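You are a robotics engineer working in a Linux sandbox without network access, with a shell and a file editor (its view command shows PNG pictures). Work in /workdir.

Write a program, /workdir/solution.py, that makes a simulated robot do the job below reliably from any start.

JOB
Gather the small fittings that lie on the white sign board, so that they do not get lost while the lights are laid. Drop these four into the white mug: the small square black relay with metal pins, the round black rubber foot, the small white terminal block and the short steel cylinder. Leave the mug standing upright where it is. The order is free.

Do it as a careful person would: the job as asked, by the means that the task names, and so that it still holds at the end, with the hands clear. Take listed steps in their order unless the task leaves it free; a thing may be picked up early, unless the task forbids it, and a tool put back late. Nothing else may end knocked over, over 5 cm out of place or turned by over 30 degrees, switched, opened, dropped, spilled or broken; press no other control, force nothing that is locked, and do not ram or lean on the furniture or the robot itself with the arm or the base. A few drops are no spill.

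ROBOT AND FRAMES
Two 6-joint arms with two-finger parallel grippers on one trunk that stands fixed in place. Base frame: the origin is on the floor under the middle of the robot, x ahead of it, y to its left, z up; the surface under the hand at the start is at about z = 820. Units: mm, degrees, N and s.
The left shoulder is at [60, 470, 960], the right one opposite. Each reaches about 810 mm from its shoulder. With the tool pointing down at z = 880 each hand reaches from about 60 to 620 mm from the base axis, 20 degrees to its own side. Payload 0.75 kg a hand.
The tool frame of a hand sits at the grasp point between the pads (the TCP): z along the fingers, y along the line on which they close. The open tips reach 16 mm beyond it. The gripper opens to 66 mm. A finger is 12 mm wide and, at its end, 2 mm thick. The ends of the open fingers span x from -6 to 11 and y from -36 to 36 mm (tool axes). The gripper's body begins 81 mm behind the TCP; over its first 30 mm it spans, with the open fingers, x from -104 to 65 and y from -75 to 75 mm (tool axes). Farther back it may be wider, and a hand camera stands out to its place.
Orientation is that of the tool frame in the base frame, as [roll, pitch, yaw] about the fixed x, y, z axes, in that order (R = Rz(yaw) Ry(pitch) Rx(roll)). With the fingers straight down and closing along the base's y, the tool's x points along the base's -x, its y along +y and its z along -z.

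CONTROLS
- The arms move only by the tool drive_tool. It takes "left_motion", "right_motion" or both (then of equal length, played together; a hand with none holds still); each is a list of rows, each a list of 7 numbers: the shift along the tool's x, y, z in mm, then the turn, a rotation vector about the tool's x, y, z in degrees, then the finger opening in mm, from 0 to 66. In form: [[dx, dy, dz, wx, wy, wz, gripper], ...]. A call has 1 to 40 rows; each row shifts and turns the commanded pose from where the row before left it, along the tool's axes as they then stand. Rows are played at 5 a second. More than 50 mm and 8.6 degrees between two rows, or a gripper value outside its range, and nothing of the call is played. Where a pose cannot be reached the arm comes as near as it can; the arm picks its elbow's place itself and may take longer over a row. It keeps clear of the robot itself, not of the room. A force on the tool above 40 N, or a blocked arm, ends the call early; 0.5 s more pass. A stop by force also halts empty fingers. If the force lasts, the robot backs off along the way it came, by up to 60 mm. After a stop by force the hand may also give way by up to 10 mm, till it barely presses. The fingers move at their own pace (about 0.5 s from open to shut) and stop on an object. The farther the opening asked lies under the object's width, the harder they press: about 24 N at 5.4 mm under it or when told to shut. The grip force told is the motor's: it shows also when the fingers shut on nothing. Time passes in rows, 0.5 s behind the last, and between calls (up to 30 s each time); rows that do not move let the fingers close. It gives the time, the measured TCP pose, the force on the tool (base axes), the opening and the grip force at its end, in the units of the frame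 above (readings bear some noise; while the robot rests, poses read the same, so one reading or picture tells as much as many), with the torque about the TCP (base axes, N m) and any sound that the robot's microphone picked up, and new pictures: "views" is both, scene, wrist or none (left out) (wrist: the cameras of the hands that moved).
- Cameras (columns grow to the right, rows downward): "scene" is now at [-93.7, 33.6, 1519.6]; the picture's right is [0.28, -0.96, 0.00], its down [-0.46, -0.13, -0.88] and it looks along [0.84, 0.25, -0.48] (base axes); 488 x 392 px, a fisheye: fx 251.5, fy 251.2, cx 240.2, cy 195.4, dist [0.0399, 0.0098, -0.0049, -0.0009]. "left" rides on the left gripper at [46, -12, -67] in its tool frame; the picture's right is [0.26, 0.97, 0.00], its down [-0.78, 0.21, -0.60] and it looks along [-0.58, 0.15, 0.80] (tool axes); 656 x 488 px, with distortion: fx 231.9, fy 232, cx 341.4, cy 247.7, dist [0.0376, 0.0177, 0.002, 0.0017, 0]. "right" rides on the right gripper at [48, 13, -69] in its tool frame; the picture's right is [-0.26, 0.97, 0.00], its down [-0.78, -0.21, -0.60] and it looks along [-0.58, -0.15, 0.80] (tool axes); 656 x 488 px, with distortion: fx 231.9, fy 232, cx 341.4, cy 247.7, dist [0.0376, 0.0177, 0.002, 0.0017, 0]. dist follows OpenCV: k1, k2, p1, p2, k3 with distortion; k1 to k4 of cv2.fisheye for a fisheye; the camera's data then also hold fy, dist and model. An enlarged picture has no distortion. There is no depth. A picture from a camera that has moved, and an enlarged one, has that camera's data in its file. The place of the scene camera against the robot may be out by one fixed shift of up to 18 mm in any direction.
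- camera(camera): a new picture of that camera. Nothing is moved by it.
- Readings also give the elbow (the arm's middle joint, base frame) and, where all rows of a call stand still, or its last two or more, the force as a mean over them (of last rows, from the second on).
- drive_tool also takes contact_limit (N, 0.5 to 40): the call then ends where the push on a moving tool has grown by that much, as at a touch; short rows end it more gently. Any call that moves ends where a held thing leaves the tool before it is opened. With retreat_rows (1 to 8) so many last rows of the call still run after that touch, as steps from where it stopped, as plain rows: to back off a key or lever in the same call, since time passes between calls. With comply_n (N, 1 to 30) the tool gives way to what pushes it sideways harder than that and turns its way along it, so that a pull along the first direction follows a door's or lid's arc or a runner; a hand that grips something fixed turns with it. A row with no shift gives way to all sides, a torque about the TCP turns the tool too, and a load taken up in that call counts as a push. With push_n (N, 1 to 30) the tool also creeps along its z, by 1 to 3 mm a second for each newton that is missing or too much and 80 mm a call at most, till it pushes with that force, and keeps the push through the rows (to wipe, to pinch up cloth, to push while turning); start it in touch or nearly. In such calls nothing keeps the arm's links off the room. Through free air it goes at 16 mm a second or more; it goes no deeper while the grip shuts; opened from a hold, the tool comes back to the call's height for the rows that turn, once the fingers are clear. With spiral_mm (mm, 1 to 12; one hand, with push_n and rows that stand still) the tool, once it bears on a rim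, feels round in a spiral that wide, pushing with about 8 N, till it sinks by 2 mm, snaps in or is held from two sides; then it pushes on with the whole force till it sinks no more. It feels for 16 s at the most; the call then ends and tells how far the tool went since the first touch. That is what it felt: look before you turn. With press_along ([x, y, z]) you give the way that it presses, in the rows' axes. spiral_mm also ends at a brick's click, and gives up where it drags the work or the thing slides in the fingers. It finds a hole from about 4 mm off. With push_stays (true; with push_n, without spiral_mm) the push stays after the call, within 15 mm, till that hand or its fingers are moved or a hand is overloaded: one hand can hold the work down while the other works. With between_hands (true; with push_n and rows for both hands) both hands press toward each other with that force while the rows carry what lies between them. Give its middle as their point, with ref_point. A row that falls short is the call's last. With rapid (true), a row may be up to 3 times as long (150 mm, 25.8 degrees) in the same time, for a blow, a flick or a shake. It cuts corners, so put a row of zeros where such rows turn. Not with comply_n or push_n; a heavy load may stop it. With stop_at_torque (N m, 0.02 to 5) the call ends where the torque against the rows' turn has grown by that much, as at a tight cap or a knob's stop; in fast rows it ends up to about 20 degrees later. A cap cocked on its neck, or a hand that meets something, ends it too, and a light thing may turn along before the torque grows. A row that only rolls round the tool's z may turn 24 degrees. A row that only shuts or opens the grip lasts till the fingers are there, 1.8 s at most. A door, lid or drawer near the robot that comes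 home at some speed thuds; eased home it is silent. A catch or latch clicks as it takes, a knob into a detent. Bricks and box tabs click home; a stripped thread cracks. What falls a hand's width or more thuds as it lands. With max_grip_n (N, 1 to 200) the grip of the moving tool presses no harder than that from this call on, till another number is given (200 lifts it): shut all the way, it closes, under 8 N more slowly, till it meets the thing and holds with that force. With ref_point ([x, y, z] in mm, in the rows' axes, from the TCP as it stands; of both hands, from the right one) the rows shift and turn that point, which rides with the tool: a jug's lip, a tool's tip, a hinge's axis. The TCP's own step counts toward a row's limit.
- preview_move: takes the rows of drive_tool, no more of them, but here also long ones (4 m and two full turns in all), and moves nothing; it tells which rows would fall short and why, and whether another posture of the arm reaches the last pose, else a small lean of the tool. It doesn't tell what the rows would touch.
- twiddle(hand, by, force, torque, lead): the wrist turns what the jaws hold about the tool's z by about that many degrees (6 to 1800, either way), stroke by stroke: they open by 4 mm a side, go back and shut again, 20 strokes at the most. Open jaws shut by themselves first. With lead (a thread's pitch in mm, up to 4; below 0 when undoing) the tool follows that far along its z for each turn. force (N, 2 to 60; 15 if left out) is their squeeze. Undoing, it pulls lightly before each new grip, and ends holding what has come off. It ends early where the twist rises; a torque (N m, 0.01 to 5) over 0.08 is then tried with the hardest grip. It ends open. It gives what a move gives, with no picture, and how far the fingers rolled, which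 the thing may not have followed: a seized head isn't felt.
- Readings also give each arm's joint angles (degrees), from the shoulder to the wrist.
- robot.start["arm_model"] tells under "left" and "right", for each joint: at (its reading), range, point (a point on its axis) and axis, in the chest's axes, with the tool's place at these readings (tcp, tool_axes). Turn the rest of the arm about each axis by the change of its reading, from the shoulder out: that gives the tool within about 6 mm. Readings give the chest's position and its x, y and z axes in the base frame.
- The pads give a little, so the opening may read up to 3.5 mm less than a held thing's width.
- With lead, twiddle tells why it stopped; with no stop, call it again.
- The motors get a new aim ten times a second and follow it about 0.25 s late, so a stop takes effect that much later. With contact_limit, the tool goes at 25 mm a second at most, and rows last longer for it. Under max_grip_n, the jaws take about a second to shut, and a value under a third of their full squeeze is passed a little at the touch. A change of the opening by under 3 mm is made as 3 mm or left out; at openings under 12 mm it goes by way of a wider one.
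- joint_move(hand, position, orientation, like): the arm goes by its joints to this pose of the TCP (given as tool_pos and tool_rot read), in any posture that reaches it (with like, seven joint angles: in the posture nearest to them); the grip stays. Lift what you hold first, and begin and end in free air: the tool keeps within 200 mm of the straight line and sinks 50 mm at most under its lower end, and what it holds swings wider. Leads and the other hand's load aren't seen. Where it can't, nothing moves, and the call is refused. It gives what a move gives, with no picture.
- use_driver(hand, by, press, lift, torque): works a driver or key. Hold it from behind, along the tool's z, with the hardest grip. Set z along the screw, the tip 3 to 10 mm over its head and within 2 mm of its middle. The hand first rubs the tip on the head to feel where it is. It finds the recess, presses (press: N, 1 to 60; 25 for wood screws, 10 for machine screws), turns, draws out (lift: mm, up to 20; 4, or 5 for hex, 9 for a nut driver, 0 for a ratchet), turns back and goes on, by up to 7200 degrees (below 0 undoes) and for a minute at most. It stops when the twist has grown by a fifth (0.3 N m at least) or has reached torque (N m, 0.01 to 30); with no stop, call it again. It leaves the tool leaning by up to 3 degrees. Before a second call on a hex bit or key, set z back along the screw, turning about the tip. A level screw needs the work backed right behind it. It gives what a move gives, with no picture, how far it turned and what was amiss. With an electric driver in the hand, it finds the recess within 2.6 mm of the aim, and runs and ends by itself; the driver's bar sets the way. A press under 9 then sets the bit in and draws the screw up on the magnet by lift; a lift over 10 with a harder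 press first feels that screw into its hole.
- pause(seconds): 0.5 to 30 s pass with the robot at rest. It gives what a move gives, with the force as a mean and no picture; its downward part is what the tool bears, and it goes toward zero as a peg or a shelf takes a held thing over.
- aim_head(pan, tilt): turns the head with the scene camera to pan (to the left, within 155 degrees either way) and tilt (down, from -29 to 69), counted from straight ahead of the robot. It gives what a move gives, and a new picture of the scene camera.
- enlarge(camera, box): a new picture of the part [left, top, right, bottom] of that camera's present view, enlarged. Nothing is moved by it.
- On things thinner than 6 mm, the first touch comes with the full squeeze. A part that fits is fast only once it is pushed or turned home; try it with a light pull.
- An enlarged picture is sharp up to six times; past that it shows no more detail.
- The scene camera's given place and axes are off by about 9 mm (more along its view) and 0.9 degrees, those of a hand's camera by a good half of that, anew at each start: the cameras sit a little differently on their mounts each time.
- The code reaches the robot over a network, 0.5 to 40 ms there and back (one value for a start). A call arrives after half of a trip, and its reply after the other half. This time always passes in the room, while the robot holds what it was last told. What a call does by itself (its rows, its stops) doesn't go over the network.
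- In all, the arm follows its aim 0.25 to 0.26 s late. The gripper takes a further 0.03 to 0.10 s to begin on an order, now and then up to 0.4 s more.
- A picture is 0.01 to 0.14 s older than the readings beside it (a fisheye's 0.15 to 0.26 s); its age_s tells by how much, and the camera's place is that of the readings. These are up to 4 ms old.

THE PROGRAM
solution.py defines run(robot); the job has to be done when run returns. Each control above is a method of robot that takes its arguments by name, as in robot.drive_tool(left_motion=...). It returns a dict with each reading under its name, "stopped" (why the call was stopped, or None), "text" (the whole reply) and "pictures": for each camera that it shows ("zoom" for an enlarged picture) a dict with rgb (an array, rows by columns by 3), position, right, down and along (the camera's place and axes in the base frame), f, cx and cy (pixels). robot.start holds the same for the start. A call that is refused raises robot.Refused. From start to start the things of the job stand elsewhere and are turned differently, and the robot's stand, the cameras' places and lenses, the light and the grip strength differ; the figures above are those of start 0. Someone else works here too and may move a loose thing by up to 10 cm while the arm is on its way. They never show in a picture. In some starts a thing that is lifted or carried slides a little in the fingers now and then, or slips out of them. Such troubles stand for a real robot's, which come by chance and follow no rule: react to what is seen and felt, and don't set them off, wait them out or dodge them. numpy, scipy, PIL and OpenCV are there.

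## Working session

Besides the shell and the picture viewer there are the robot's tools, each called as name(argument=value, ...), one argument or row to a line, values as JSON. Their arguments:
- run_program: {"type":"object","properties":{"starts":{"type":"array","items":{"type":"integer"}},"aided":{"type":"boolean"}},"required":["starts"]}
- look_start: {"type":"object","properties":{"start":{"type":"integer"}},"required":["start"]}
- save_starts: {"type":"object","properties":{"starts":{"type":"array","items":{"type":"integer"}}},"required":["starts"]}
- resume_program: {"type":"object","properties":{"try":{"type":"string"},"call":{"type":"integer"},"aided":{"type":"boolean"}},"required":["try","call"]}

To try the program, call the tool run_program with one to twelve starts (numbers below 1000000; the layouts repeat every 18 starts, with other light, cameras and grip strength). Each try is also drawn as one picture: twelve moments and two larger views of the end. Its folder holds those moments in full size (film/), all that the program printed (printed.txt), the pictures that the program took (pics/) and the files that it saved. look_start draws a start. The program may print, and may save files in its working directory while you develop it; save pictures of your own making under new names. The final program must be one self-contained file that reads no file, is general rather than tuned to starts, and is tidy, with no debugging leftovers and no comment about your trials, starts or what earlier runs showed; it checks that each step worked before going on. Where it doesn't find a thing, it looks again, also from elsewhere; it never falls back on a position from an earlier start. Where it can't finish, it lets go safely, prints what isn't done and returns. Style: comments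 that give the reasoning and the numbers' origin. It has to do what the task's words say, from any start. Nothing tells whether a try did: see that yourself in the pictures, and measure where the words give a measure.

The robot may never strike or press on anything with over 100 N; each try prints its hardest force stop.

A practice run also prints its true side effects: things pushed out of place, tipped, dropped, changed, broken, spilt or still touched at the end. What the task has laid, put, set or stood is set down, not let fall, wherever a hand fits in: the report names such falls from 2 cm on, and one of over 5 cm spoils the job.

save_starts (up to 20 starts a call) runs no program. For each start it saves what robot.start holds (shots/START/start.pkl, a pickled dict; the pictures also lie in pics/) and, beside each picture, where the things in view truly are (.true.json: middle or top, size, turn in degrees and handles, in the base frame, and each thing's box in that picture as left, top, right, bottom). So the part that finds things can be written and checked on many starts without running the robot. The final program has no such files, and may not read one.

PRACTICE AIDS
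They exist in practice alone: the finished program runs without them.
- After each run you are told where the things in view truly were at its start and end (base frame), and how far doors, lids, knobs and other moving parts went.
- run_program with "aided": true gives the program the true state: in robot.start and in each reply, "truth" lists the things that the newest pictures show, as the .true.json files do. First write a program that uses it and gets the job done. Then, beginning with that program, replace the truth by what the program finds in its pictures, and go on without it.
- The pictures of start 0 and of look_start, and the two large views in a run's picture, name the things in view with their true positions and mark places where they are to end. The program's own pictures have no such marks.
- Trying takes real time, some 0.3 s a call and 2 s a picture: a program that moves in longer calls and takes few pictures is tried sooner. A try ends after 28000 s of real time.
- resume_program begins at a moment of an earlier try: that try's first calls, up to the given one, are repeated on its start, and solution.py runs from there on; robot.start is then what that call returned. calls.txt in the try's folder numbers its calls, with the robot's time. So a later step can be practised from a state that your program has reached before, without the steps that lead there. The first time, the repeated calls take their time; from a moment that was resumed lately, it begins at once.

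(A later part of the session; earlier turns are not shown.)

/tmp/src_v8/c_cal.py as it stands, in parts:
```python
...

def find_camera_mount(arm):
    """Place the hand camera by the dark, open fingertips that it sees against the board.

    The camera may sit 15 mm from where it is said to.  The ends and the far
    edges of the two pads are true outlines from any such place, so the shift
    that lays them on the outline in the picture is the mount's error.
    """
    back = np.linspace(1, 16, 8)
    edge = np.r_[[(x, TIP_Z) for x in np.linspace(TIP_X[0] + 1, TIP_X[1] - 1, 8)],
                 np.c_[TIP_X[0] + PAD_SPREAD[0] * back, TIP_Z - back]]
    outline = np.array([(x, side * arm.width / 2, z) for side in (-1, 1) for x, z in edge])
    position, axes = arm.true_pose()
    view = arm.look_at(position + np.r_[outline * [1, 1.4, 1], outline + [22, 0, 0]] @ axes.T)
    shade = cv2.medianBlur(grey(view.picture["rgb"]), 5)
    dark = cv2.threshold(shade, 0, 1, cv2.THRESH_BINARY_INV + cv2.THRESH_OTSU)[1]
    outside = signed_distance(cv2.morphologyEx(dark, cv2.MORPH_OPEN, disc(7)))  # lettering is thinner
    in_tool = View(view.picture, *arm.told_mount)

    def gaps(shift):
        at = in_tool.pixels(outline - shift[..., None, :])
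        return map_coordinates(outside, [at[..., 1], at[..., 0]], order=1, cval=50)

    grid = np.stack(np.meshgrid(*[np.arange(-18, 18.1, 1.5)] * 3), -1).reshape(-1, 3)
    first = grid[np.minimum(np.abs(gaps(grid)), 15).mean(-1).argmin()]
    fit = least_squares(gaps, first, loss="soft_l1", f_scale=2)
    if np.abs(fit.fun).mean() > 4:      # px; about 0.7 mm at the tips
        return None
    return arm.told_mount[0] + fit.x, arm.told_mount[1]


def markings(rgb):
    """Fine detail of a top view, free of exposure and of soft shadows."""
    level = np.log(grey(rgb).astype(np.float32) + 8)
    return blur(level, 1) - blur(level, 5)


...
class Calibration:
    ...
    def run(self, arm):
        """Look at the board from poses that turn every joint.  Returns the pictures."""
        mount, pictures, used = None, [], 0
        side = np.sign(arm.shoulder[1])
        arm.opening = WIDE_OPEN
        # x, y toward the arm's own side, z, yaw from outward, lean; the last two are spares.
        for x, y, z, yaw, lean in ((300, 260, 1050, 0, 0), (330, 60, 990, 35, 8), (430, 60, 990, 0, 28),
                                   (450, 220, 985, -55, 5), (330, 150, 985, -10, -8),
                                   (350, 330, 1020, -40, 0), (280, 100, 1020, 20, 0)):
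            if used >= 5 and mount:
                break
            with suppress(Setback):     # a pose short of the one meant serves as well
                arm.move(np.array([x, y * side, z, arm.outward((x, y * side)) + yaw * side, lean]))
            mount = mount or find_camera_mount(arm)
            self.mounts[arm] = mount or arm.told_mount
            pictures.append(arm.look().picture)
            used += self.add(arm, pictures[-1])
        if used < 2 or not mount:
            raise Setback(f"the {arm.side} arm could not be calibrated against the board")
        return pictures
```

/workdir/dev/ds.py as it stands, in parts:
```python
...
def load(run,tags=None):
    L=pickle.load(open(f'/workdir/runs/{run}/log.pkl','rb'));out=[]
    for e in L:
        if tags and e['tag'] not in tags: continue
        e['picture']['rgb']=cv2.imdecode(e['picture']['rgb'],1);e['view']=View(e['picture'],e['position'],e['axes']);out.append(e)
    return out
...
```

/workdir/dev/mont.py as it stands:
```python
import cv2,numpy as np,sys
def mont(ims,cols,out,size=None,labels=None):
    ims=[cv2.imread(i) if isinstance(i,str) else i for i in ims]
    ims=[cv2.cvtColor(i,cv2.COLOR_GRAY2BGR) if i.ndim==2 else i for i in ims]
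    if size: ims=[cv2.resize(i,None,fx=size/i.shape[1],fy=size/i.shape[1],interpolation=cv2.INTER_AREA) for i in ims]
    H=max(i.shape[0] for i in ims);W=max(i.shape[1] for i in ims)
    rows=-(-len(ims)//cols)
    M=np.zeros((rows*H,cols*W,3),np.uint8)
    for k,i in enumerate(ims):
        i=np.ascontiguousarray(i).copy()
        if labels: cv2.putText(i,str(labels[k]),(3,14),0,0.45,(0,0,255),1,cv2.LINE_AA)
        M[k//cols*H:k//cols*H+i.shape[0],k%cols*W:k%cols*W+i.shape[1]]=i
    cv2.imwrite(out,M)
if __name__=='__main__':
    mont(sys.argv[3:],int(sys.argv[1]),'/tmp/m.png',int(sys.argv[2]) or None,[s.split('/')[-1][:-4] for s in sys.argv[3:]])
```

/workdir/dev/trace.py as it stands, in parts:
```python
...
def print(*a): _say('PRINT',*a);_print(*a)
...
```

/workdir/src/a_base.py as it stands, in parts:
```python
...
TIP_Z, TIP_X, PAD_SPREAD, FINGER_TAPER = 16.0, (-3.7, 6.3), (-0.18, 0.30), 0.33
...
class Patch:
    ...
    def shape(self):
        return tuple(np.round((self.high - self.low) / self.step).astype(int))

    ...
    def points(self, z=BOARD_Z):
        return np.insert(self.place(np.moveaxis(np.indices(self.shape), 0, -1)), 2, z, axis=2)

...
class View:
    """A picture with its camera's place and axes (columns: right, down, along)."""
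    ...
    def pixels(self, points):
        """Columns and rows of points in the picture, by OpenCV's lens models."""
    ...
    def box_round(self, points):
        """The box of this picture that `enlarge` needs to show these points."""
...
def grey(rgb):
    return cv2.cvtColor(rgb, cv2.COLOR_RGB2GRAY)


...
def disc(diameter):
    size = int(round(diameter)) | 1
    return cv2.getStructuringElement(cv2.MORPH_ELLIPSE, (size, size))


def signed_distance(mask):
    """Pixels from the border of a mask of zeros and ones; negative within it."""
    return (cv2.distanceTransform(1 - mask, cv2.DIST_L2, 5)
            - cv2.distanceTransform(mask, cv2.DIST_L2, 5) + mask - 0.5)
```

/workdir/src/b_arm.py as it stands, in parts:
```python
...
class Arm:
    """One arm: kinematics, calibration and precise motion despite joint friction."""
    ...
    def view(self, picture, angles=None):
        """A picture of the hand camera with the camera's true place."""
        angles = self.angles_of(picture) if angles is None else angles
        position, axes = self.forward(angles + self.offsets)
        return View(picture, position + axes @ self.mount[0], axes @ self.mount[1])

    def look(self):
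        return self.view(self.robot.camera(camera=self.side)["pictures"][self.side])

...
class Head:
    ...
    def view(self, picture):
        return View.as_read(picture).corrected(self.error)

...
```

View /tmp/m215.png

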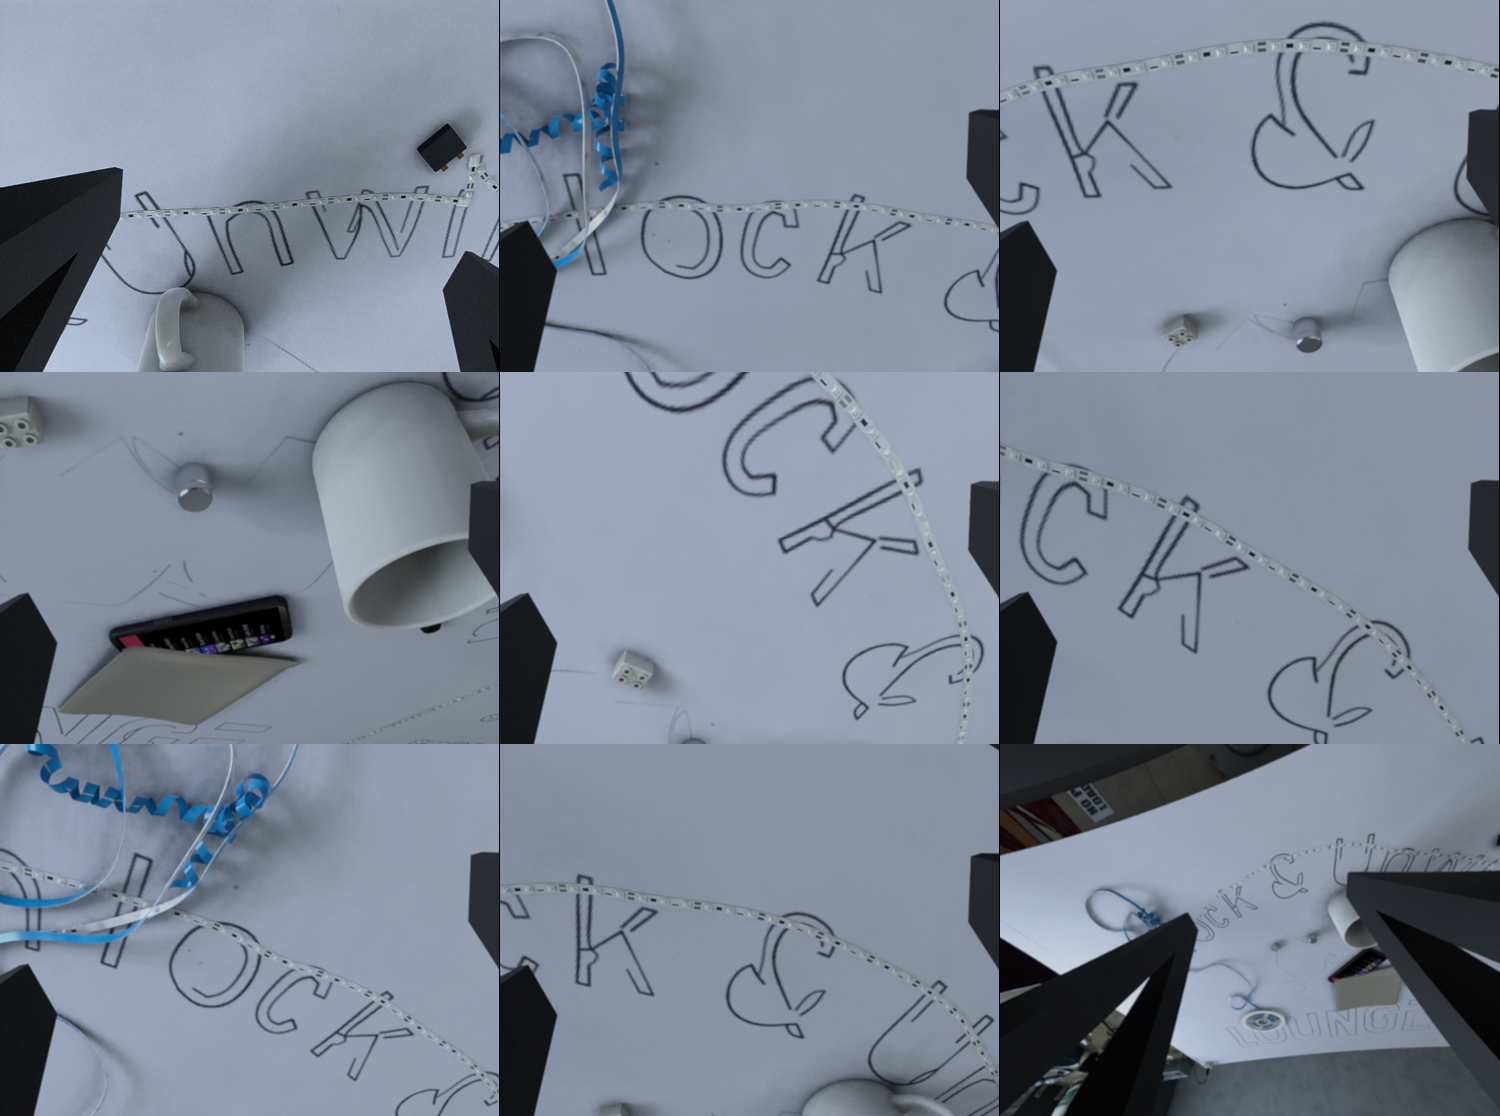

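```bash
cd /workdir && ls shots | tr '\n' ' '; ls runs | tr '\n' ' '; cat runs/014_start215/pics/036_zoom.json; echo; cat runs/014_start215/pics/037_right.json; echo; cat dev/ds.py | head -60; sed -n 150,290p src/b_arm.py
```

```text
0 1 10 11 12 13 14 15 16 17 2 3 4 5 6 7 8 9 002_start2 003_start3 003_start7 004_start2 005_start4 006_start0 006_start12 006_start15 006_start19 006_start22 006_start24 006_start32 006_start5 007_start19 007_start2 007_start24 007_start32 008_start108 008_start109 008_start111 008_start112 008_start113 008_start115 008_start116 008_start117 009_start118 009_start119 009_start120 009_start121 009_start122 009_start123 010_start126 010_start128 010_start132 010_start134 010_start136 010_start137 010_start138 010_start139 010_start140 010_start141 010_start142 010_start143 011_start123 011_start140 011_start141 011_start157 012_start146 012_start150 012_start152 013_start200 013_start201 013_start202 013_start203 013_start204 013_start205 013_start206 013_start207 013_start208 014_start209 014_start210 014_start211 014_start212 014_start213 014_start214 014_start215 014_start216 014_start217 {"position": [256.4, -280.3, 1119.3], "right": [-0.4461, 0.895, 0.0015], "down": [0.7181, 0.3569, 0.5974], "along": [0.5341, 0.2677, -0.802], "f": 649.9, "cx": 301.5, "cy": 365.4, "age_s": 0.115}
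{"position": [256.4, -280.2, 1119.3], "right": [-0.4461, 0.895, 0.0015], "down": [0.7181, 0.357, 0.5975], "along": [0.5341, 0.2677, -0.8019], "f": 231.9, "cx": 341.4, "cy": 247.7, "fy": 232.0, "dist": [0.0376, 0.0177, 0.002, 0.0017, 0], "model": "radial", "age_s": 0.103}
import sys,pickle,glob,time,numpy as np,cv2
sys.path.insert(0,'/workdir/dev')
from mont import mont
np.set_printoptions(precision=2,suppress=True,linewidth=200)
for f in ('a_base','b_arm','d_see'): exec(open(f'/workdir/src/{f}.py').read())
def load(run,tags=None):
    L=pickle.load(open(f'/workdir/runs/{run}/log.pkl','rb'));out=[]
    for e in L:
        if tags and e['tag'] not in tags: continue
        e['picture']['rgb']=cv2.imdecode(e['picture']['rgb'],1);e['view']=View(e['picture'],e['position'],e['axes']);out.append(e)
    return out
def bgr(x): return np.ascontiguousarray(x[...,::-1])
RUNS=['004_start2','006_start19','006_start32','006_start0','006_start22','006_start5','006_start24','006_start12','006_start15']
TN={'small black relay':'relay','rubber bumper':'rubber foot','terminal block':'terminal block','steel sign standoff':'steel cylinder'}
def draw(em,solid,xy,yaw,im=None,k=1,col=(0,255,0)):
    if im is None: im=cv2.resize(bgr(em.rgb),None,fx=k,fy=k,interpolation=cv2.INTER_CUBIC)
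    for p in em.patch.cell(solid.seen_from(em.eye,xy,yaw,em.z)).mean(1):
        cv2.circle(im,(int(round((p[1]+.5)*k-.5)),int(round((p[0]+.5)*k-.5))),0,col,-1)
    return im
    def _leads(self):
        return np.where(self.sense > 0, self.lead[1], self.lead[-1])

    def _rows_to(self, command):
        """Rows from the present command to a new one, each within drive_tool's limits.

        A nearly straight elbow swings fast for a small step, and its torque then
        reads as a blow on the tool.  So it turns by 4 degrees a row at most, and by
        only one at the farthest stretch, where it reads about 35.
        """
        elbow_step = np.interp(min(command[2], self.command[2]), [35, 60], [1.0, 4.0])
        (p0, r0), (p1, r1) = self.forward(self.command), self.forward(command)
        spin = Rotation.from_matrix(r0.T @ r1).as_rotvec(degrees=True)
        count = int(max(np.linalg.norm(p1 - p0) / 48, np.linalg.norm(spin) / 8.4,
                        abs(command[2] - self.command[2]) / elbow_step)) + 1
        self.command = command
        return [np.r_[(r0 @ turn(spin * i / count)).T @ (p1 - p0) / count, spin / count,
                      self.opening].tolist() for i in range(count)]

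    def _play(self, rows):
        command, self.command = self.command, None      # unknown unless all rows are played
        for first in range(0, len(rows), 40):
            reply = self.robot.drive_tool(**{self.side + "_motion": rows[first:first + 40]})
            self._read(reply)
            if reply["stopped"]:
                raise Setback(reply["stopped"])
        self.command = command

    def move(self, pose, step=30.0, free=True):
        """Go to a pose in a straight line, by at most `step` mm a row.

        Each joint sticks until its command leads it by a degree or two, so that
        lead is added in the sense in which the joint has to turn.  A move that
        ends in free air measures the leads anew.
        """
        if self.command is None:
            self._synchronise()
        rows, last, change = [], self.angles.copy(), pose - self.goal
        count = int(max(np.linalg.norm(change[:3]) / step, np.abs(change[3:]).max() / 6)) + 1
        for share in np.arange(1, count + 1) / count:
            between = self.within_reach(self.goal + change * share)
            wanted = self.inverse(between[:3], tool_axes(between)) - self.offsets
            turning = np.abs(wanted - last) > 0.1   # less is under 1 mm at the tool
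            self.sense = np.where(turning, np.sign(wanted - last), self.sense)
            last = np.where(turning, wanted, last)
            rows += self._rows_to(last + self._leads())
        self.goal = np.array(pose, float)
        self._play(rows + [[0] * 6 + [self.opening]])   # a still row lets the arm come to rest
        if free:
            for sense in (1, -1):
                self.lead[sense] = np.where(self.sense == sense, self.command - self.angles,
                                            self.lead[sense])

    def miss(self):
        """From where the TCP is to where it was sent."""
        return self.within_reach(self.goal)[:3] - self.true_pose()[0]

    def settle(self, tolerance):
        """Repeat the last move until the TCP is this near to its goal."""
        for _ in range(4):
            if np.linalg.norm(self.miss()) > tolerance:
                self.move(self.goal)

    def touch_down(self, pose, tolerance):
        """Go slowly to a pose at the board, and a little on where the joints stick short of it.

        The arm gives by about 1 mm a newton, so meeting the board early does no harm.
        """
        self.move(pose, step=8.0, free=False)
        for _ in range(2):
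            short = self.true_pose()[0][2] - pose[2]
            if short > tolerance / 2:
                self.move(raised(pose, self.goal[2] - min(short, 5.0)), free=False)
        if np.linalg.norm(self.true_pose()[0] - pose[:3]) > tolerance:
            raise Setback(f"the {self.side} hand did not get down to its place")

    def grip(self, opening):
        self.opening = float(opening)
        self._play([[0] * 6 + [self.opening]] * 2)

    def rise(self):
        """Straight up to the travel height, if the hand is lower."""
        exact = self.command is not None
        if not exact:
            self._assume_command()      # joint_move must not begin at the board
        if self.goal[2] < self.TRAVEL_Z - 10:
            self.move(raised(self.goal, self.TRAVEL_Z), step=15.0, free=exact)
        if not exact:
            self._synchronise()

    def park(self):
        self.rise()
        if not np.allclose(self.goal, self.park_pose):
            self.move(self.park_pose)


class Head:
    """The scene camera, kept in one pose so that one correction holds for all its pictures."""

    def __init__(self, robot):
        self.robot = robot
        self.error = np.zeros(6)
        # The camera sits about 105 behind the base and 665 over the board.
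        middle = WORK_AREA.middle + [105, 0]
        reply = robot.aim_head(pan=float(bearing(middle)), tilt=float(bearing([middle[0], 665])))
        self.lens = View.as_read(reply["pictures"]["scene"])

    def look_at(self, points):
        """An enlarged view of these points."""
        box = self.lens.corrected(self.error).box_round(points)
        return self.view(self.robot.enlarge(camera="scene", box=box)["pictures"]["zoom"])

    def view(self, picture):
        return View.as_read(picture).corrected(self.error)

    def survey(self):
        """Overlapping views of the work area, each enlarged about five times."""
        xs, ys = (np.linspace(a, b, 2 * n + 1)[1::2]
                  for a, b, n in zip(WORK_AREA.low, WORK_AREA.high, (3, 4)))
        return [self.look_at(box_corners((x, y), 135)) for x in xs for y in ys]


def top_view(views, patch, z=BOARD_Z):
    """The plane at z as seen from straight above, and which of it the views cover.

    Overlapping views differ in exposure, so they fade into each other.
    """
    points = patch.points(z)
    total, weights = np.zeros(points.shape, np.float32), np.zeros(points.shape[:2], np.float32)
    for view in views:
        colours, inside = view.sample(points)
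        weight = np.minimum(cv2.distanceTransform(inside.astype(np.uint8), cv2.DIST_C, 3), 200) ** 2
        total += colours * weight[..., None]
        weights += weight
    return (total / np.maximum(weights, 1e-6)[..., None]).round().astype(np.uint8), weights > 0
```

save_starts(
  starts=[215,300,301,302,303,304,305,306,307,308,309,310,311,312,313,314,315,316,317,318],
)

```text
shots/215: start.pkl, pics/000_scene.true.json, pics/000_right.true.json, pics/000_left.true.json
shots/300: start.pkl, pics/000_scene.true.json, pics/000_right.true.json, pics/000_left.true.json
shots/301: start.pkl, pics/000_scene.true.json, pics/000_right.true.json, pics/000_left.true.json
shots/302: start.pkl, pics/000_scene.true.json, pics/000_right.true.json, pics/000_left.true.json
shots/303: start.pkl, pics/000_scene.true.json, pics/000_right.true.json, pics/000_left.true.json
shots/304: start.pkl, pics/000_scene.true.json, pics/000_right.true.json, pics/000_left.true.json
shots/305: start.pkl, pics/000_scene.true.json, pics/000_right.true.json, pics/000_left.true.json
shots/306: start.pkl, pics/000_scene.true.json, pics/000_right.true.json, pics/000_left.true.json
shots/307: start.pkl, pics/000_scene.true.json, pics/000_right.true.json, pics/000_left.true.json
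shots/308: start.pkl, pics/000_scene.true.json, pics/000_right.true.json, pics/000_left.true.json
shots/309: start.pkl, pics/000_scene.true.json, pics/000_right.true.json, pics/000_left.true.json
shots/310: start.pkl, pics/000_scene.true.json, pics/000_right.true.json, pics/000_left.true.json
shots/311: start.pkl, pics/000_scene.true.json, pics/000_right.true.json, pics/000_left.true.json
shots/312: start.pkl, pics/000_scene.true.json, pics/000_right.true.json, pics/000_left.true.json
shots/313: start.pkl, pics/000_scene.true.json, pics/000_right.true.json, pics/000_left.true.json
shots/314: start.pkl, pics/000_scene.true.json, pics/000_right.true.json, pics/000_left.true.json
shots/315: start.pkl, pics/000_scene.true.json, pics/000_right.true.json, pics/000_left.true.json
shots/316: start.pkl, pics/000_scene.true.json, pics/000_right.true.json, pics/000_left.true.json
shots/317: start.pkl, pics/000_scene.true.json, pics/000_right.true.json, pics/000_left.true.json
shots/318: start.pkl, pics/000_scene.true.json, pics/000_right.true.json, pics/000_left.true.json
```

```bash
cd /workdir && cat > dev/t_mount.py <<'E'
import sys,pickle,glob,json,numpy as np,cv2
np.set_printoptions(precision=1,suppress=True,linewidth=200)
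for f in ('a_base','b_arm','c_cal'): exec(open(f'/workdir/src/{f}.py').read())
class R: pass
def arms_of(s):
    r=R(); r.start=pickle.load(open(f'/workdir/shots/{s}/start.pkl','rb'))
    return r,[Arm(r,side) for side in ('left','right')]
def fit(arm,picture,rng=24):
    back = np.linspace(1, 16, 8)
    edge = np.r_[[(x, TIP_Z) for x in np.linspace(TIP_X[0] + 1, TIP_X[1] - 1, 8)], np.c_[TIP_X[0] + PAD_SPREAD[0] * back, TIP_Z - back]]
    outline = np.array([(x, side * arm.width / 2, z) for side in (-1, 1) for x, z in edge])
    k=picture['f']/650
    shade = cv2.medianBlur(grey(picture["rgb"]), 5 if k>0.6 else 3)
    dark = cv2.threshold(shade, 0, 1, cv2.THRESH_BINARY_INV + cv2.THRESH_OTSU)[1]
    outside = signed_distance(cv2.morphologyEx(dark, cv2.MORPH_OPEN, disc(7 if k>.6 else 3)))/k
    in_tool = View(picture, *arm.told_mount)
    def gaps(shift):
        at = in_tool.pixels(outline - shift[..., None, :])
        return map_coordinates(outside, [at[..., 1], at[..., 0]], order=1, cval=50)
    grid = np.stack(np.meshgrid(*[np.arange(-rng, rng+.1, 1.5)] * 3), -1).reshape(-1, 3)
    first = grid[np.minimum(np.abs(gaps(grid)), 15).mean(-1).argmin()]
    f = least_squares(gaps, first, loss="soft_l1", f_scale=2)
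    at=in_tool.pixels(outline-f.x); size=np.array(picture['rgb'].shape[1::-1])
    return f.x,np.abs(f.fun).mean(),min(at.min(),(size-at).min())
def pic(p):
    d=json.load(open(p+'.json')); d['rgb']=cv2.imread(p+'.png')[...,::-1].copy(); return d
if __name__=='__main__':
    for s in sorted(map(int,__import__('os').listdir('/workdir/shots'))):
        r,arms=arms_of(s); out=f'{s:4d}'
        for a in arms:
            x,e,m=fit(a,r.start['pictures'][a.side])
            out+=f' | told {a.told_mount[0]} f {a.lens.picture["f"]:.0f} shift {x} e {e:.1f}'
        print(out)
    r,arms=arms_of(215)
    for p in ('037_right','041_right','048_right','036_zoom','040_zoom'):
        print(p,fit(arms[1],pic('/workdir/runs/014_start215/pics/'+p)))
    print(fit(arms[0],pic('/workdir/runs/014_start215/pics/021_zoom')))
E
python3 dev/t_mount.py
```

```text
   0 | told [ 46.  -12.5 -66.3] f 232 shift [  4.2  -4.1 -15.6] e 1.3 | told [ 49.5  13.2 -70.1] f 232 shift [-6.9 -2.6 -0.8] e 0.8
   1 | told [ 48.  -12.7 -68.5] f 232 shift [  7.6  -6.5 -11.1] e 3.1 | told [ 45.3  12.2 -70. ] f 232 shift [2.3 0.1 6.4] e 2.3
   2 | told [ 47.6 -12.5 -68.2] f 232 shift [ 8.9  6.1 -3.1] e 1.7 | told [ 49.8  11.4 -69.9] f 232 shift [-7.5  1.4  9.2] e 1.0
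   3 | told [ 48.1 -12.3 -68.5] f 232 shift [-1.5 -0.1  3.9] e 1.3 | told [ 45.9  12.3 -69.9] f 232 shift [-4.3 -4.3  1.2] e 1.6
   4 | told [ 47.8 -12.8 -68.2] f 232 shift [  2.3  -7.6 -11.5] e 1.0 | told [ 47.7  14.3 -69.9] f 232 shift [-9.1 -3.7  6.1] e 1.8
   5 | told [ 47.9 -12.3 -68.4] f 232 shift [-11.5   3.4   4.4] e 1.0 | told [ 47.6  10.3 -70. ] f 232 shift [-4.2  2.9  4.9] e 1.1
   6 | told [ 47.8 -12.7 -68.2] f 232 shift [0.1 6.4 2.8] e 0.5 | told [ 47.5  15.  -70.1] f 232 shift [-1.3 -6.8  4.4] e 1.3
   7 | told [ 48.  -12.9 -68.3] f 232 shift [  7.8 -12.4 -25.8] e 1.9 | told [ 49.2  14.4 -70.2] f 232 shift [-0.5 -0.6 -1. ] e 0.9
   8 | told [ 47.6 -12.3 -68.4] f 232 shift [-4.8 -2.3  5.5] e 2.4 | told [ 47.7  10.5 -69.8] f 232 shift [-6.1  2.6  0.4] e 1.9
   9 | told [ 48.3 -13.  -68.5] f 232 shift [-0.6  2.7 -7.2] e 0.8 | told [ 45.8  12.2 -69.9] f 232 shift [-4.   3.5  8.8] e 1.4
  10 | told [ 47.5 -12.6 -68.7] f 232 shift [ 1.8  1.6 -4.2] e 1.1 | told [ 49.   11.5 -69.8] f 232 shift [-6.7  3.8 -0.1] e 1.3
  11 | told [ 47.6 -12.4 -68.5] f 232 shift [-0.5 -1.8 -7.8] e 1.2 | told [ 49.1  10.5 -70.2] f 232 shift [-1.2 -0.9 -6.8] e 0.8
  12 | told [ 47.8 -12.6 -68.1] f 232 shift [1.4 0.9 5.6] e 1.2 | told [ 49.5  11.2 -70. ] f 232 shift [-5.7 -2.2  7. ] e 1.8
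  13 | told [ 47.9 -12.7 -68.3] f 232 shift [-4.   2.5 -1.9] e 1.1 | told [ 47.2  14.  -69.9] f 232 shift [ 5.3 -2.   6.9] e 1.7
  14 | told [ 47.3 -12.6 -68.6] f 232 shift [-3.1  3.6  3.7] e 4.8 | told [ 49.   13.2 -70. ] f 232 shift [-5.7  4.5  1.2] e 1.2
  15 | told [ 47.6 -12.7 -68.8] f 232 shift [-9.4  5.8  5.7] e 0.6 | told [ 49.   13.6 -69.9] f 232 shift [ 5.5  0.7 -4.2] e 1.1
  16 | told [ 47.8 -12.5 -68.5] f 232 shift [ 1.  -2.7  3. ] e 1.6 | told [ 47.5  10.8 -69.7] f 232 shift [-7.1 -1.5  5.3] e 1.4
  17 | told [ 47.6 -12.7 -68.8] f 232 shift [-7.4  4.9  1.2] e 1.5 | told [ 49.4  12.5 -70. ] f 232 shift [-9.9  3.3  5.5] e 1.5
 215 | told [ 47.8 -12.8 -68.4] f 232 shift [ 0.2 -3.1  5.3] e 1.4 | told [ 47.7  14.  -69.8] f 232 shift [-11.9  -6.6  18.1] e 2.8
 300 | told [ 47.6 -12.8 -68.5] f 232 shift [  2.4   2.7 -12.8] e 4.1 | told [ 49.4  12.  -69.8] f 232 shift [-7.2 -3.  -0.2] e 0.8
 301 | told [ 47.9 -12.7 -68.5] f 232 shift [-0.  -4.2  0.3] e 1.5 | told [ 49.1  13.4 -69.7] f 232 shift [-4.4 -0.2 -0.6] e 1.6
 302 | told [ 47.6 -12.2 -68.5] f 232 shift [-4.2  0.9  0. ] e 0.9 | told [ 49.8  12.5 -69.7] f 232 shift [-1.3  0.2 -0.8] e 1.1
 303 | told [ 48.1 -12.5 -68.6] f 232 shift [-10.3  -1.8  -1.2] e 0.8 | told [ 46.2  12.2 -69.9] f 232 shift [-3.2 -1.1  2.8] e 1.0
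 304 | told [ 47.7 -12.7 -68. ] f 232 shift [-0.7  0.7  2.7] e 2.9 | told [ 49.6  12.9 -70.2] f 232 shift [-5.4  0.5 -1.2] e 1.0
 305 | told [ 47.7 -12.3 -68.4] f 232 shift [ 2.9 -2.2  2.3] e 0.9 | told [ 49.2  12.5 -69.8] f 232 shift [-3.8  2.2  2. ] e 1.7
 306 | told [ 48.  -12.7 -68.4] f 232 shift [-1.7  5.1 -0.9] e 0.9 | told [ 46.1  13.5 -69.8] f 232 shift [-1.3  0.9  2.3] e 0.7
 307 | told [ 47.8 -12.8 -68. ] f 232 shift [ 10.1 -11.1 -22.1] e 2.6 | told [ 46.2  14.2 -69.9] f 232 shift [-0.7 -5.5  0.6] e 1.1
 308 | told [ 47.4 -12.7 -68.6] f 232 shift [-6.5  7.5 -0.5] e 1.4 | told [ 49.3  11.8 -69.6] f 232 shift [-4.8 -4.5  0.6] e 0.8
 309 | told [ 47.8 -12.9 -68.5] f 232 shift [ 3.3 -1.9 -3.5] e 1.0 | told [ 48.2  14.8 -70.1] f 232 shift [-1.  -3.2  0.8] e 1.3
 310 | told [ 48.1 -12.4 -68.7] f 232 shift [-0.5 -2.9 -5.8] e 1.8 | told [ 46.1  13.  -69.7] f 232 shift [-4.8 -5.6  0.1] e 0.9
 311 | told [ 48.1 -12.9 -68.3] f 232 shift [-0.6 -5.1 -5.7] e 1.4 | told [ 46.4  13.2 -69.8] f 232 shift [ 8.1 -0.1 -6.7] e 0.8
 312 | told [ 47.7 -12.8 -68.3] f 232 shift [-1.6 -0.4  2.6] e 1.7 | told [ 48.8  11.4 -69.8] f 232 shift [-2.9  4.4 -2.6] e 1.2
 313 | told [ 47.7 -12.7 -68.4] f 232 shift [-7.6 -3.   5.2] e 5.8 | told [ 47.2  14.  -69.9] f 232 shift [ 8.3  3.9 -6.8] e 1.1
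 314 | told [ 48.  -12.6 -68.6] f 232 shift [ 0.1 -4.1  0.1] e 1.5 | told [ 46.6  13.3 -69.7] f 232 shift [-0.7  0.9 -6.1] e 1.2
 315 | told [ 48.1 -12.5 -68.5] f 232 shift [-4.5  0.4 -3.3] e 1.0 | told [ 45.9  13.3 -69.8] f 232 shift [-5.9  3.8 11.4] e 1.7
 316 | told [ 47.8 -12.5 -68.5] f 232 shift [-7.  -3.6 -6.5] e 1.3 | told [ 49.3  12.  -70.2] f 232 shift [ 0.3  1.1 -3.4] e 2.4
 317 | told [ 47.9 -12.9 -68.3] f 232 shift [-1.8  4.8 -0.5] e 0.6 | told [ 46.6  13.4 -70. ] f 232 shift [ 2.9 -0.2 -4.9] e 1.1
 318 | told [ 47.5 -12.5 -68.1] f 232 shift [  4.4  -9.7 -25.2] e 1.4 | told [ 49.4  12.1 -70. ] f 232 shift [-4.   1.3 -0.2] e 1.1
037_right (array([-11.9,  -6.8,  18.6]), np.float32(0.76938826), np.float64(172.1996433578594))
041_right (array([-11.8,  -6.7,  18.6]), np.float32(3.2013106), np.float64(172.5218075595743))
048_right (array([-11.9,  -6.8,  18.8]), np.float32(0.65714496), np.float64(172.2804732547122))
036_zoom (array([-11.7,  -6.7,  18. ]), np.float32(4.7062597), np.float64(-18.109920438759445))
040_zoom (array([-11.8,  -6.8,  18.4]), np.float32(6.1785374), np.float64(-20.42850549811635))
(array([ 0.3, -3.2,  5.2]), np.float32(1.1580567), np.float64(23.258454591572843))
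```

```bash
cd /workdir && cp -r src /tmp/src_before_mount && python3 - <<'E'
import re
p='src/c_cal.py'; s=open(p).read()
a=s.index('def find_camera_mount'); b=s.index('def markings')
new='''def find_camera_mount(arm, picture):
    """Place the hand camera by the dark, open fingertips that it sees against the board.

    The camera may sit some 25 mm from where it is said to.  The ends and the far
    edges of the two pads are true outlines from any such place, so the shift
    that lays them on the outline in the picture is the mount's error.  The whole
    picture, which always shows both tips, gives it roughly; an enlarged one, finely.
    """
    back = np.linspace(1, 16, 8)
    edge = np.r_[[(x, TIP_Z) for x in np.linspace(TIP_X[0] + 1, TIP_X[1] - 1, 8)],
                 np.c_[TIP_X[0] + PAD_SPREAD[0] * back, TIP_Z - back]]
    outline = np.array([(x, side * arm.width / 2, z) for side in (-1, 1) for x, z in edge])

    def best_shift(picture, guesses):
        scale = picture["f"] / 100      # pixels to the mm at the tips, which are about 100 away
        shade = cv2.medianBlur(grey(picture["rgb"]), 3)
        dark = cv2.threshold(shade, 0, 1, cv2.THRESH_BINARY_INV + cv2.THRESH_OTSU)[1]
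        dark = cv2.morphologyEx(dark, cv2.MORPH_OPEN, disc(1.2 * scale))    # lettering is thinner
        outside, in_tool = signed_distance(dark) / scale, View(picture, *arm.told_mount)

        def gaps(shift):
            at = in_tool.pixels(outline - shift[..., None, :])
            return map_coordinates(outside, [at[..., 1], at[..., 0]], order=1, cval=10)

        first = guesses[np.minimum(np.abs(gaps(guesses)), 2.5).mean(-1).argmin()]
        return least_squares(gaps, first, loss="soft_l1", f_scale=0.3)

    rough = best_shift(picture, np.stack(np.meshgrid(*[np.arange(-33, 33.1, 1.5)] * 3), -1).reshape(-1, 3))
    surround = np.r_[outline * [1, 1.3, 1], outline + [15, 0, 0], outline - [6, 0, 0]] - rough.x
    zoom = arm.enlarge(View(picture, *arm.told_mount).box_round(surround))
    fine = best_shift(zoom.picture, rough.x[None])
    if np.abs(fine.fun).mean() > 0.7:   # mm; something dark lies behind a tip
        return None
    return arm.told_mount[0] + fine.x, arm.told_mount[1]


'''
s=s[:a]+new+s[b:]
s=s.replace('''            mount = mount or find_camera_mount(arm)
            self.mounts[arm] = mount or arm.told_mount
            pictures.append(arm.look().picture)
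''','''            pictures.append(arm.look().picture)
            mount = mount or find_camera_mount(arm, pictures[-1])
            self.mounts[arm] = mount or arm.told_mount
''')
open(p,'w').write(s)
p='src/b_arm.py'; s=open(p).read()
s=s.replace('''    def look_at(self, points):
        """An enlarged view of these points."""
        box = self.view(self.lens.picture, self.angles).box_round(points)
        return self.view(self.robot.enlarge(camera=self.side, box=box)["pictures"]["zoom"])
''','''    def enlarge(self, box):
        return self.view(self.robot.enlarge(camera=self.side, box=box)["pictures"]["zoom"])

    def look_at(self, points):
        """An enlarged view of these points."""
        return self.enlarge(self.view(self.lens.picture, self.angles).box_round(points))
''')
open(p,'w').write(s)
E
cat src/e_plan.py
```

```text
# ---------------------------------------------------------------- planning

def grid_in(low, high, pitch=12.0):
    spans = [np.linspace(a, b, int((b - a) / pitch) + 2) for a, b in zip(low, high)]
    return np.stack(np.meshgrid(*spans), -1).reshape(-1, len(spans))


@cache
def finger_points(opening):
    """Points on both fingers, in the tool frame; they widen over their last 66 mm."""
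    points = []
    for back in np.arange(0, 97, 4.0):
        run = min(back, 66)
        for x in np.linspace(*np.add(TIP_X, np.multiply(PAD_SPREAD, run)), 3):
            for y in (opening / 2, opening / 2 + 2 + FINGER_TAPER * run):
                points += [(x, y, TIP_Z - back), (x, -y, TIP_Z - back)]
    return np.array(points)


PAD_POINTS = np.array([(x, 0, TIP_Z - back) for back in np.arange(0, 24.0)
                       for x in np.linspace(*np.add(TIP_X, np.multiply(PAD_SPREAD, back)), 7)])
# The rest of the hand in the tool frame: the fingers' rail, the housing on one
# side of it, and on the other side the camera, wide enough for either hand's.
BODY_POINTS = np.vstack([grid_in((-35, -75, -111), (40, 75, -81)),
                         grid_in((-104, -28, -135), (-35, 28, -81)),
                         grid_in((36, -26, -90), (66, 26, -56))])


def gap(sideways, above):
    """The distance from an upright thing, given that from its side and that above its top."""
    return np.hypot(np.maximum(sideways, 0), np.maximum(above, 0)).min(initial=np.inf)


def gap_to_mug(points, mug, arm):
    points = points[points[:, 2] < RIM_Z + 40]      # higher ones are far enough
    offset, above = points[:, :2] - mug.place_for(arm), points[:, 2] - RIM_Z
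    to_wall = np.abs(np.linalg.norm(offset, axis=1) - MUG_RADIUS + MUG_WALL / 2) - MUG_WALL / 2
    # The handle counts as a solid slab, whose top is 8 under the rim.
    ways = np.array([heading(yaw)[:2] for yaw in mug.handle_yaws])
    along = np.clip(offset @ ways.T, MUG_RADIUS + HANDLE_HALF_WIDTH, HANDLE_REACH - HANDLE_HALF_WIDTH)
    to_handle = np.linalg.norm(offset[:, None] - along[..., None] * ways, axis=-1).min(1)
    return min(gap(to_wall, above), gap(to_handle - HANDLE_HALF_WIDTH, above + 8))


def shortfall(value, enough, unit):
    """A cost that is zero from `enough` on and one at a `unit` less."""
    return (max(0.0, enough - value) / unit) ** 2


def strain(arm, pose):
    """The cost of a nearly straight elbow, which follows its commands badly."""
    spare = arm.max_stretch(pose) - arm.stretch(pose)
    return shortfall(spare, 37, 15) if spare >= 0 and arm.is_comfortable(pose) else np.inf


def way_down(arm, pose, points, heights=(0, 25, 50, 80, 110)):
    """Points of the hand at a pose and on the way down to it."""
    turned = points @ tool_axes(pose).T
    return np.vstack([turned + arm.within_reach(raised(pose, pose[2] + up))[:3] for up in heights])


def grasp_pose(part, yaw, lean, tip_height):
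    """The pose that centres the pads on a part, their lowest corner this high over the board."""
    pad = PAD_POINTS @ tool_axes([0, 0, 0, yaw, lean]).T
    z = BOARD_Z + tip_height - pad[:, 2].min()
    touching = pad[pad[:, 2] + z < BOARD_Z + part.shape.height]
    return np.r_[part.xy - touching[:, :2].mean(0), z, yaw, lean]


def closings(part, outward):
    """The ways to close on a part, as (the hand's yaw, the width, a cost)."""
    size = part.shape.size
    if part.shape.is_round:
        return [(outward + off, size[0], 0.0) for off in range(-105, 106, 15)]
    # Closing fingers turn a light part square to them, surely so from 20 degrees off.
    return [(outward + wrap(part.yaw + 90 * face + off - outward), size[1 - face % 2],
             (off / 9) ** 2 + 2 * np.isclose(size[1 - face % 2], KINDS[part.name].frail))
            for off in range(-40, 41, 10) for face in range(4)]


@dataclass
class Plan:
    arm: Arm
    pose: np.ndarray
    opening: float
    cost: float


class Scene:
    """What is known of the board, and the poses that suit it."""

    def __init__(self):
        self.mug = None
        self.parts = {}         # by name, the fittings seen lying on the board
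        self.clearance = None   # see map_clearance
        self.failed = []        # grasps that were tried in vain

    def clearance_at(self, points):
        return map_coordinates(self.clearance, WORK_AREA.cell(points).T, order=1, mode="nearest")

    def pose_cost(self, arm, pose, opening, part):
        """How unwelcome it is to have the hand at a part; infinite where it could touch something."""
        cost = strain(arm, pose)
        if np.isinf(cost):
            return cost
        body = way_down(arm, pose, BODY_POINTS)
        hand = np.vstack([way_down(arm, pose, finger_points(opening)), body])
        to_mug, to_board = gap_to_mug(hand, self.mug, arm), body[:, 2].min() - BOARD_Z
        to_parts = min((gap(np.linalg.norm(hand[:, :2] - other.xy, axis=1) - other.shape.radius,
                            hand[:, 2] - BOARD_Z - other.shape.height)
                        for other in self.parts.values() if other.name != part.name), default=np.inf)
        # The calibrated hand is within 3 or 4 mm of where it is thought to be.  To
        # nudge another fitting is only a nuisance, so that is not ruled out.
        if to_mug < 6 or to_board < 6:
            return np.inf
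        return (cost + shortfall(to_mug, 30, 8) + shortfall(to_parts, 12, 3)
                + shortfall(to_board, 35, 12) + (wrap(pose[3] - arm.outward(pose)) / 110) ** 2)

    def grasp(self, arm, part, yaw, lean, width, opening):
        """The plan for one way of gripping a part."""
        # The tips sweep the board on both sides of the part, and must not catch the light strip.
        sweep = grid_in((-6, width / 2), (6, opening / 2 + 2), 2.0)
        sweep = np.vstack([sweep, -sweep]) @ [heading(yaw)[:2], heading(yaw + 90)[:2]]
        free = self.clearance_at(part.xy + sweep).min()
        # Low parts are taken with the tips on the board, or over the strip where it is in the way.
        tip_height = np.clip(part.shape.height - 12.5, -1.0 if free > 1.5 else 2.5, 4.0)
        pose = grasp_pose(part, yaw, lean, tip_height)
        repeats = sum(plan.arm is arm and (np.abs(plan.pose - pose) < [15, 15, 15, 25, 12]).all()
                      for plan in self.failed)
        return Plan(arm, pose, opening, self.pose_cost(arm, pose, opening, part)
                    + 1.2 * max(0.0, 5 - free) + 5 * repeats)

    def plan_grasp(self, arm, part, near=None):
        """The best grasp of a part by this arm, or None; with `near`, one much like that pose."""
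        outward = arm.outward(part.xy)
        # Fingers that open 30 wider than the part forgive more; 16 wider, they fit in more places.
        options = [(askew + narrow + (lean / 22) ** 2, yaw, lean, width, round(width + play))
                   for yaw, width, askew in closings(part, outward) if abs(yaw - outward) <= 115
                   for lean in range(-30, 46, 5) for play, narrow in ((30, 0.0), (16, 1.5))
                   if near is None or abs(yaw - near[3]) < 22 and abs(lean - near[4]) < 6]
        best = Plan(arm, None, 0, np.inf)
        for base_cost, *option in sorted(options):
            if base_cost < best.cost:
                plan = self.grasp(arm, part, *option)
                plan.cost += base_cost
                best = min(best, plan, key=lambda plan: plan.cost)
        return best if np.isfinite(best.cost) else None

    def plan_drop(self, arm, width, held_lean):
        """The best pose in which this arm can let a part go inside the mug's mouth, or None."""
        xy = self.mug.place_for(arm)
        opening, yaw = round(width + 9), arm.outward(xy)
        hand = np.vstack([finger_points(opening), BODY_POINTS])
        # The deeper the tips, the shorter the fall.  Leaning fingers fit best with their
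        # tips ahead of the mug's axis.  A part kept level on the way lands flat if it slips.
        options = [((20 - depth) / 8 + ahead / 10 + (lean / 40) ** 2 + ((lean - held_lean) / 25) ** 2,
                    lean, depth, ahead)
                   for lean in range(0, 41, 4) for depth in range(20, 0, -4) for ahead in (0, 4, 8)]
        best = Plan(arm, None, opening, np.inf)
        for cost, lean, depth, ahead in sorted(options):
            if cost < best.cost:
                tips = tool_axes([0, 0, 0, yaw, lean]) @ [np.mean(TIP_X), 0, TIP_Z]
                pose = np.r_[np.r_[xy, RIM_Z - depth] + ahead * heading(yaw) - tips, yaw, lean]
                cost += strain(arm, pose)
                # Far out, the arm may come to rest some 6 mm too low.
                swept = way_down(arm, pose, hand, (-6, 0, 15, 30))
                if cost < best.cost and gap_to_mug(swept, self.mug, arm) >= 7:
                    best = Plan(arm, pose, opening, cost)
        return best if np.isfinite(best.cost) else None

    def plan_hand_over(self, grasp, part, taker):
        """Where to set a held part down so that the other arm can take it easily, or None."""
        giver, plans = grasp.arm, []
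        for xy in grid_in((280, -180), (520, 180), 25.0):
            room = self.clearance_at(xy[None])[0]
            if room > 25:
                # The lean and the height of the grasp set the part down as flat as it lay.
                pose = np.r_[xy, grasp.pose[2], giver.outward(xy), grasp.pose[4]]
                taking = grasp_pose(replace(part, xy=xy), taker.outward(xy), 10, 0)
                cost = (self.pose_cost(giver, pose, grasp.opening, part)
                        + self.pose_cost(taker, taking, WIDE_OPEN, part)
                        + shortfall(room, 50, 12) + np.linalg.norm(xy - part.xy) / 200)
                if np.isfinite(cost):
                    plans.append(Plan(giver, pose, grasp.opening, cost))
        return min(plans, key=lambda plan: plan.cost, default=None)
```

save_starts(
  starts=[200,201,202,203,204,205,206,207,208,209,210,211,212,213,214,216,217,146,150,152],
)

```text
shots/200: start.pkl, pics/000_scene.true.json, pics/000_right.true.json, pics/000_left.true.json
shots/201: start.pkl, pics/000_scene.true.json, pics/000_right.true.json, pics/000_left.true.json
shots/202: start.pkl, pics/000_scene.true.json, pics/000_right.true.json, pics/000_left.true.json
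shots/203: start.pkl, pics/000_scene.true.json, pics/000_right.true.json, pics/000_left.true.json
shots/204: start.pkl, pics/000_scene.true.json, pics/000_right.true.json, pics/000_left.true.json
shots/205: start.pkl, pics/000_scene.true.json, pics/000_right.true.json, pics/000_left.true.json
shots/206: start.pkl, pics/000_scene.true.json, pics/000_right.true.json, pics/000_left.true.json
shots/207: start.pkl, pics/000_scene.true.json, pics/000_right.true.json, pics/000_left.true.json
shots/208: start.pkl, pics/000_scene.true.json, pics/000_right.true.json, pics/000_left.true.json
shots/209: start.pkl, pics/000_scene.true.json, pics/000_right.true.json, pics/000_left.true.json
shots/210: start.pkl, pics/000_scene.true.json, pics/000_right.true.json, pics/000_left.true.json
shots/211: start.pkl, pics/000_scene.true.json, pics/000_right.true.json, pics/000_left.true.json
shots/212: start.pkl, pics/000_scene.true.json, pics/000_right.true.json, pics/000_left.true.json
shots/213: start.pkl, pics/000_scene.true.json, pics/000_right.true.json, pics/000_left.true.json
shots/214: start.pkl, pics/000_scene.true.json, pics/000_right.true.json, pics/000_left.true.json
shots/216: start.pkl, pics/000_scene.true.json, pics/000_right.true.json, pics/000_left.true.json
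shots/217: start.pkl, pics/000_scene.true.json, pics/000_right.true.json, pics/000_left.true.json
shots/146: start.pkl, pics/000_scene.true.json, pics/000_right.true.json, pics/000_left.true.json
shots/150: start.pkl, pics/000_scene.true.json, pics/000_right.true.json, pics/000_left.true.json
shots/152: start.pkl, pics/000_scene.true.json, pics/000_right.true.json, pics/000_left.true.json
```

save_starts(
  starts=[126,128,132,134,136,137,138,139,140,141,142,143,157,118,119,120,121,122,123,117],
)

```text
shots/126: start.pkl, pics/000_scene.true.json, pics/000_right.true.json, pics/000_left.true.json
shots/128: start.pkl, pics/000_scene.true.json, pics/000_right.true.json, pics/000_left.true.json
shots/132: start.pkl, pics/000_scene.true.json, pics/000_right.true.json, pics/000_left.true.json
shots/134: start.pkl, pics/000_scene.true.json, pics/000_right.true.json, pics/000_left.true.json
shots/136: start.pkl, pics/000_scene.true.json, pics/000_right.true.json, pics/000_left.true.json
shots/137: start.pkl, pics/000_scene.true.json, pics/000_right.true.json, pics/000_left.true.json
shots/138: start.pkl, pics/000_scene.true.json, pics/000_right.true.json, pics/000_left.true.json
shots/139: start.pkl, pics/000_scene.true.json, pics/000_right.true.json, pics/000_left.true.json
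shots/140: start.pkl, pics/000_scene.true.json, pics/000_right.true.json, pics/000_left.true.json
shots/141: start.pkl, pics/000_scene.true.json, pics/000_right.true.json, pics/000_left.true.json
shots/142: start.pkl, pics/000_scene.true.json, pics/000_right.true.json, pics/000_left.true.json
shots/143: start.pkl, pics/000_scene.true.json, pics/000_right.true.json, pics/000_left.true.json
shots/157: start.pkl, pics/000_scene.true.json, pics/000_right.true.json, pics/000_left.true.json
shots/118: start.pkl, pics/000_scene.true.json, pics/000_right.true.json, pics/000_left.true.json
shots/119: start.pkl, pics/000_scene.true.json, pics/000_right.true.json, pics/000_left.true.json
shots/120: start.pkl, pics/000_scene.true.json, pics/000_right.true.json, pics/000_left.true.json
shots/121: start.pkl, pics/000_scene.true.json, pics/000_right.true.json, pics/000_left.true.json
shots/122: start.pkl, pics/000_scene.true.json, pics/000_right.true.json, pics/000_left.true.json
shots/123: start.pkl, pics/000_scene.true.json, pics/000_right.true.json, pics/000_left.true.json
shots/117: start.pkl, pics/000_scene.true.json, pics/000_right.true.json, pics/000_left.true.json
```

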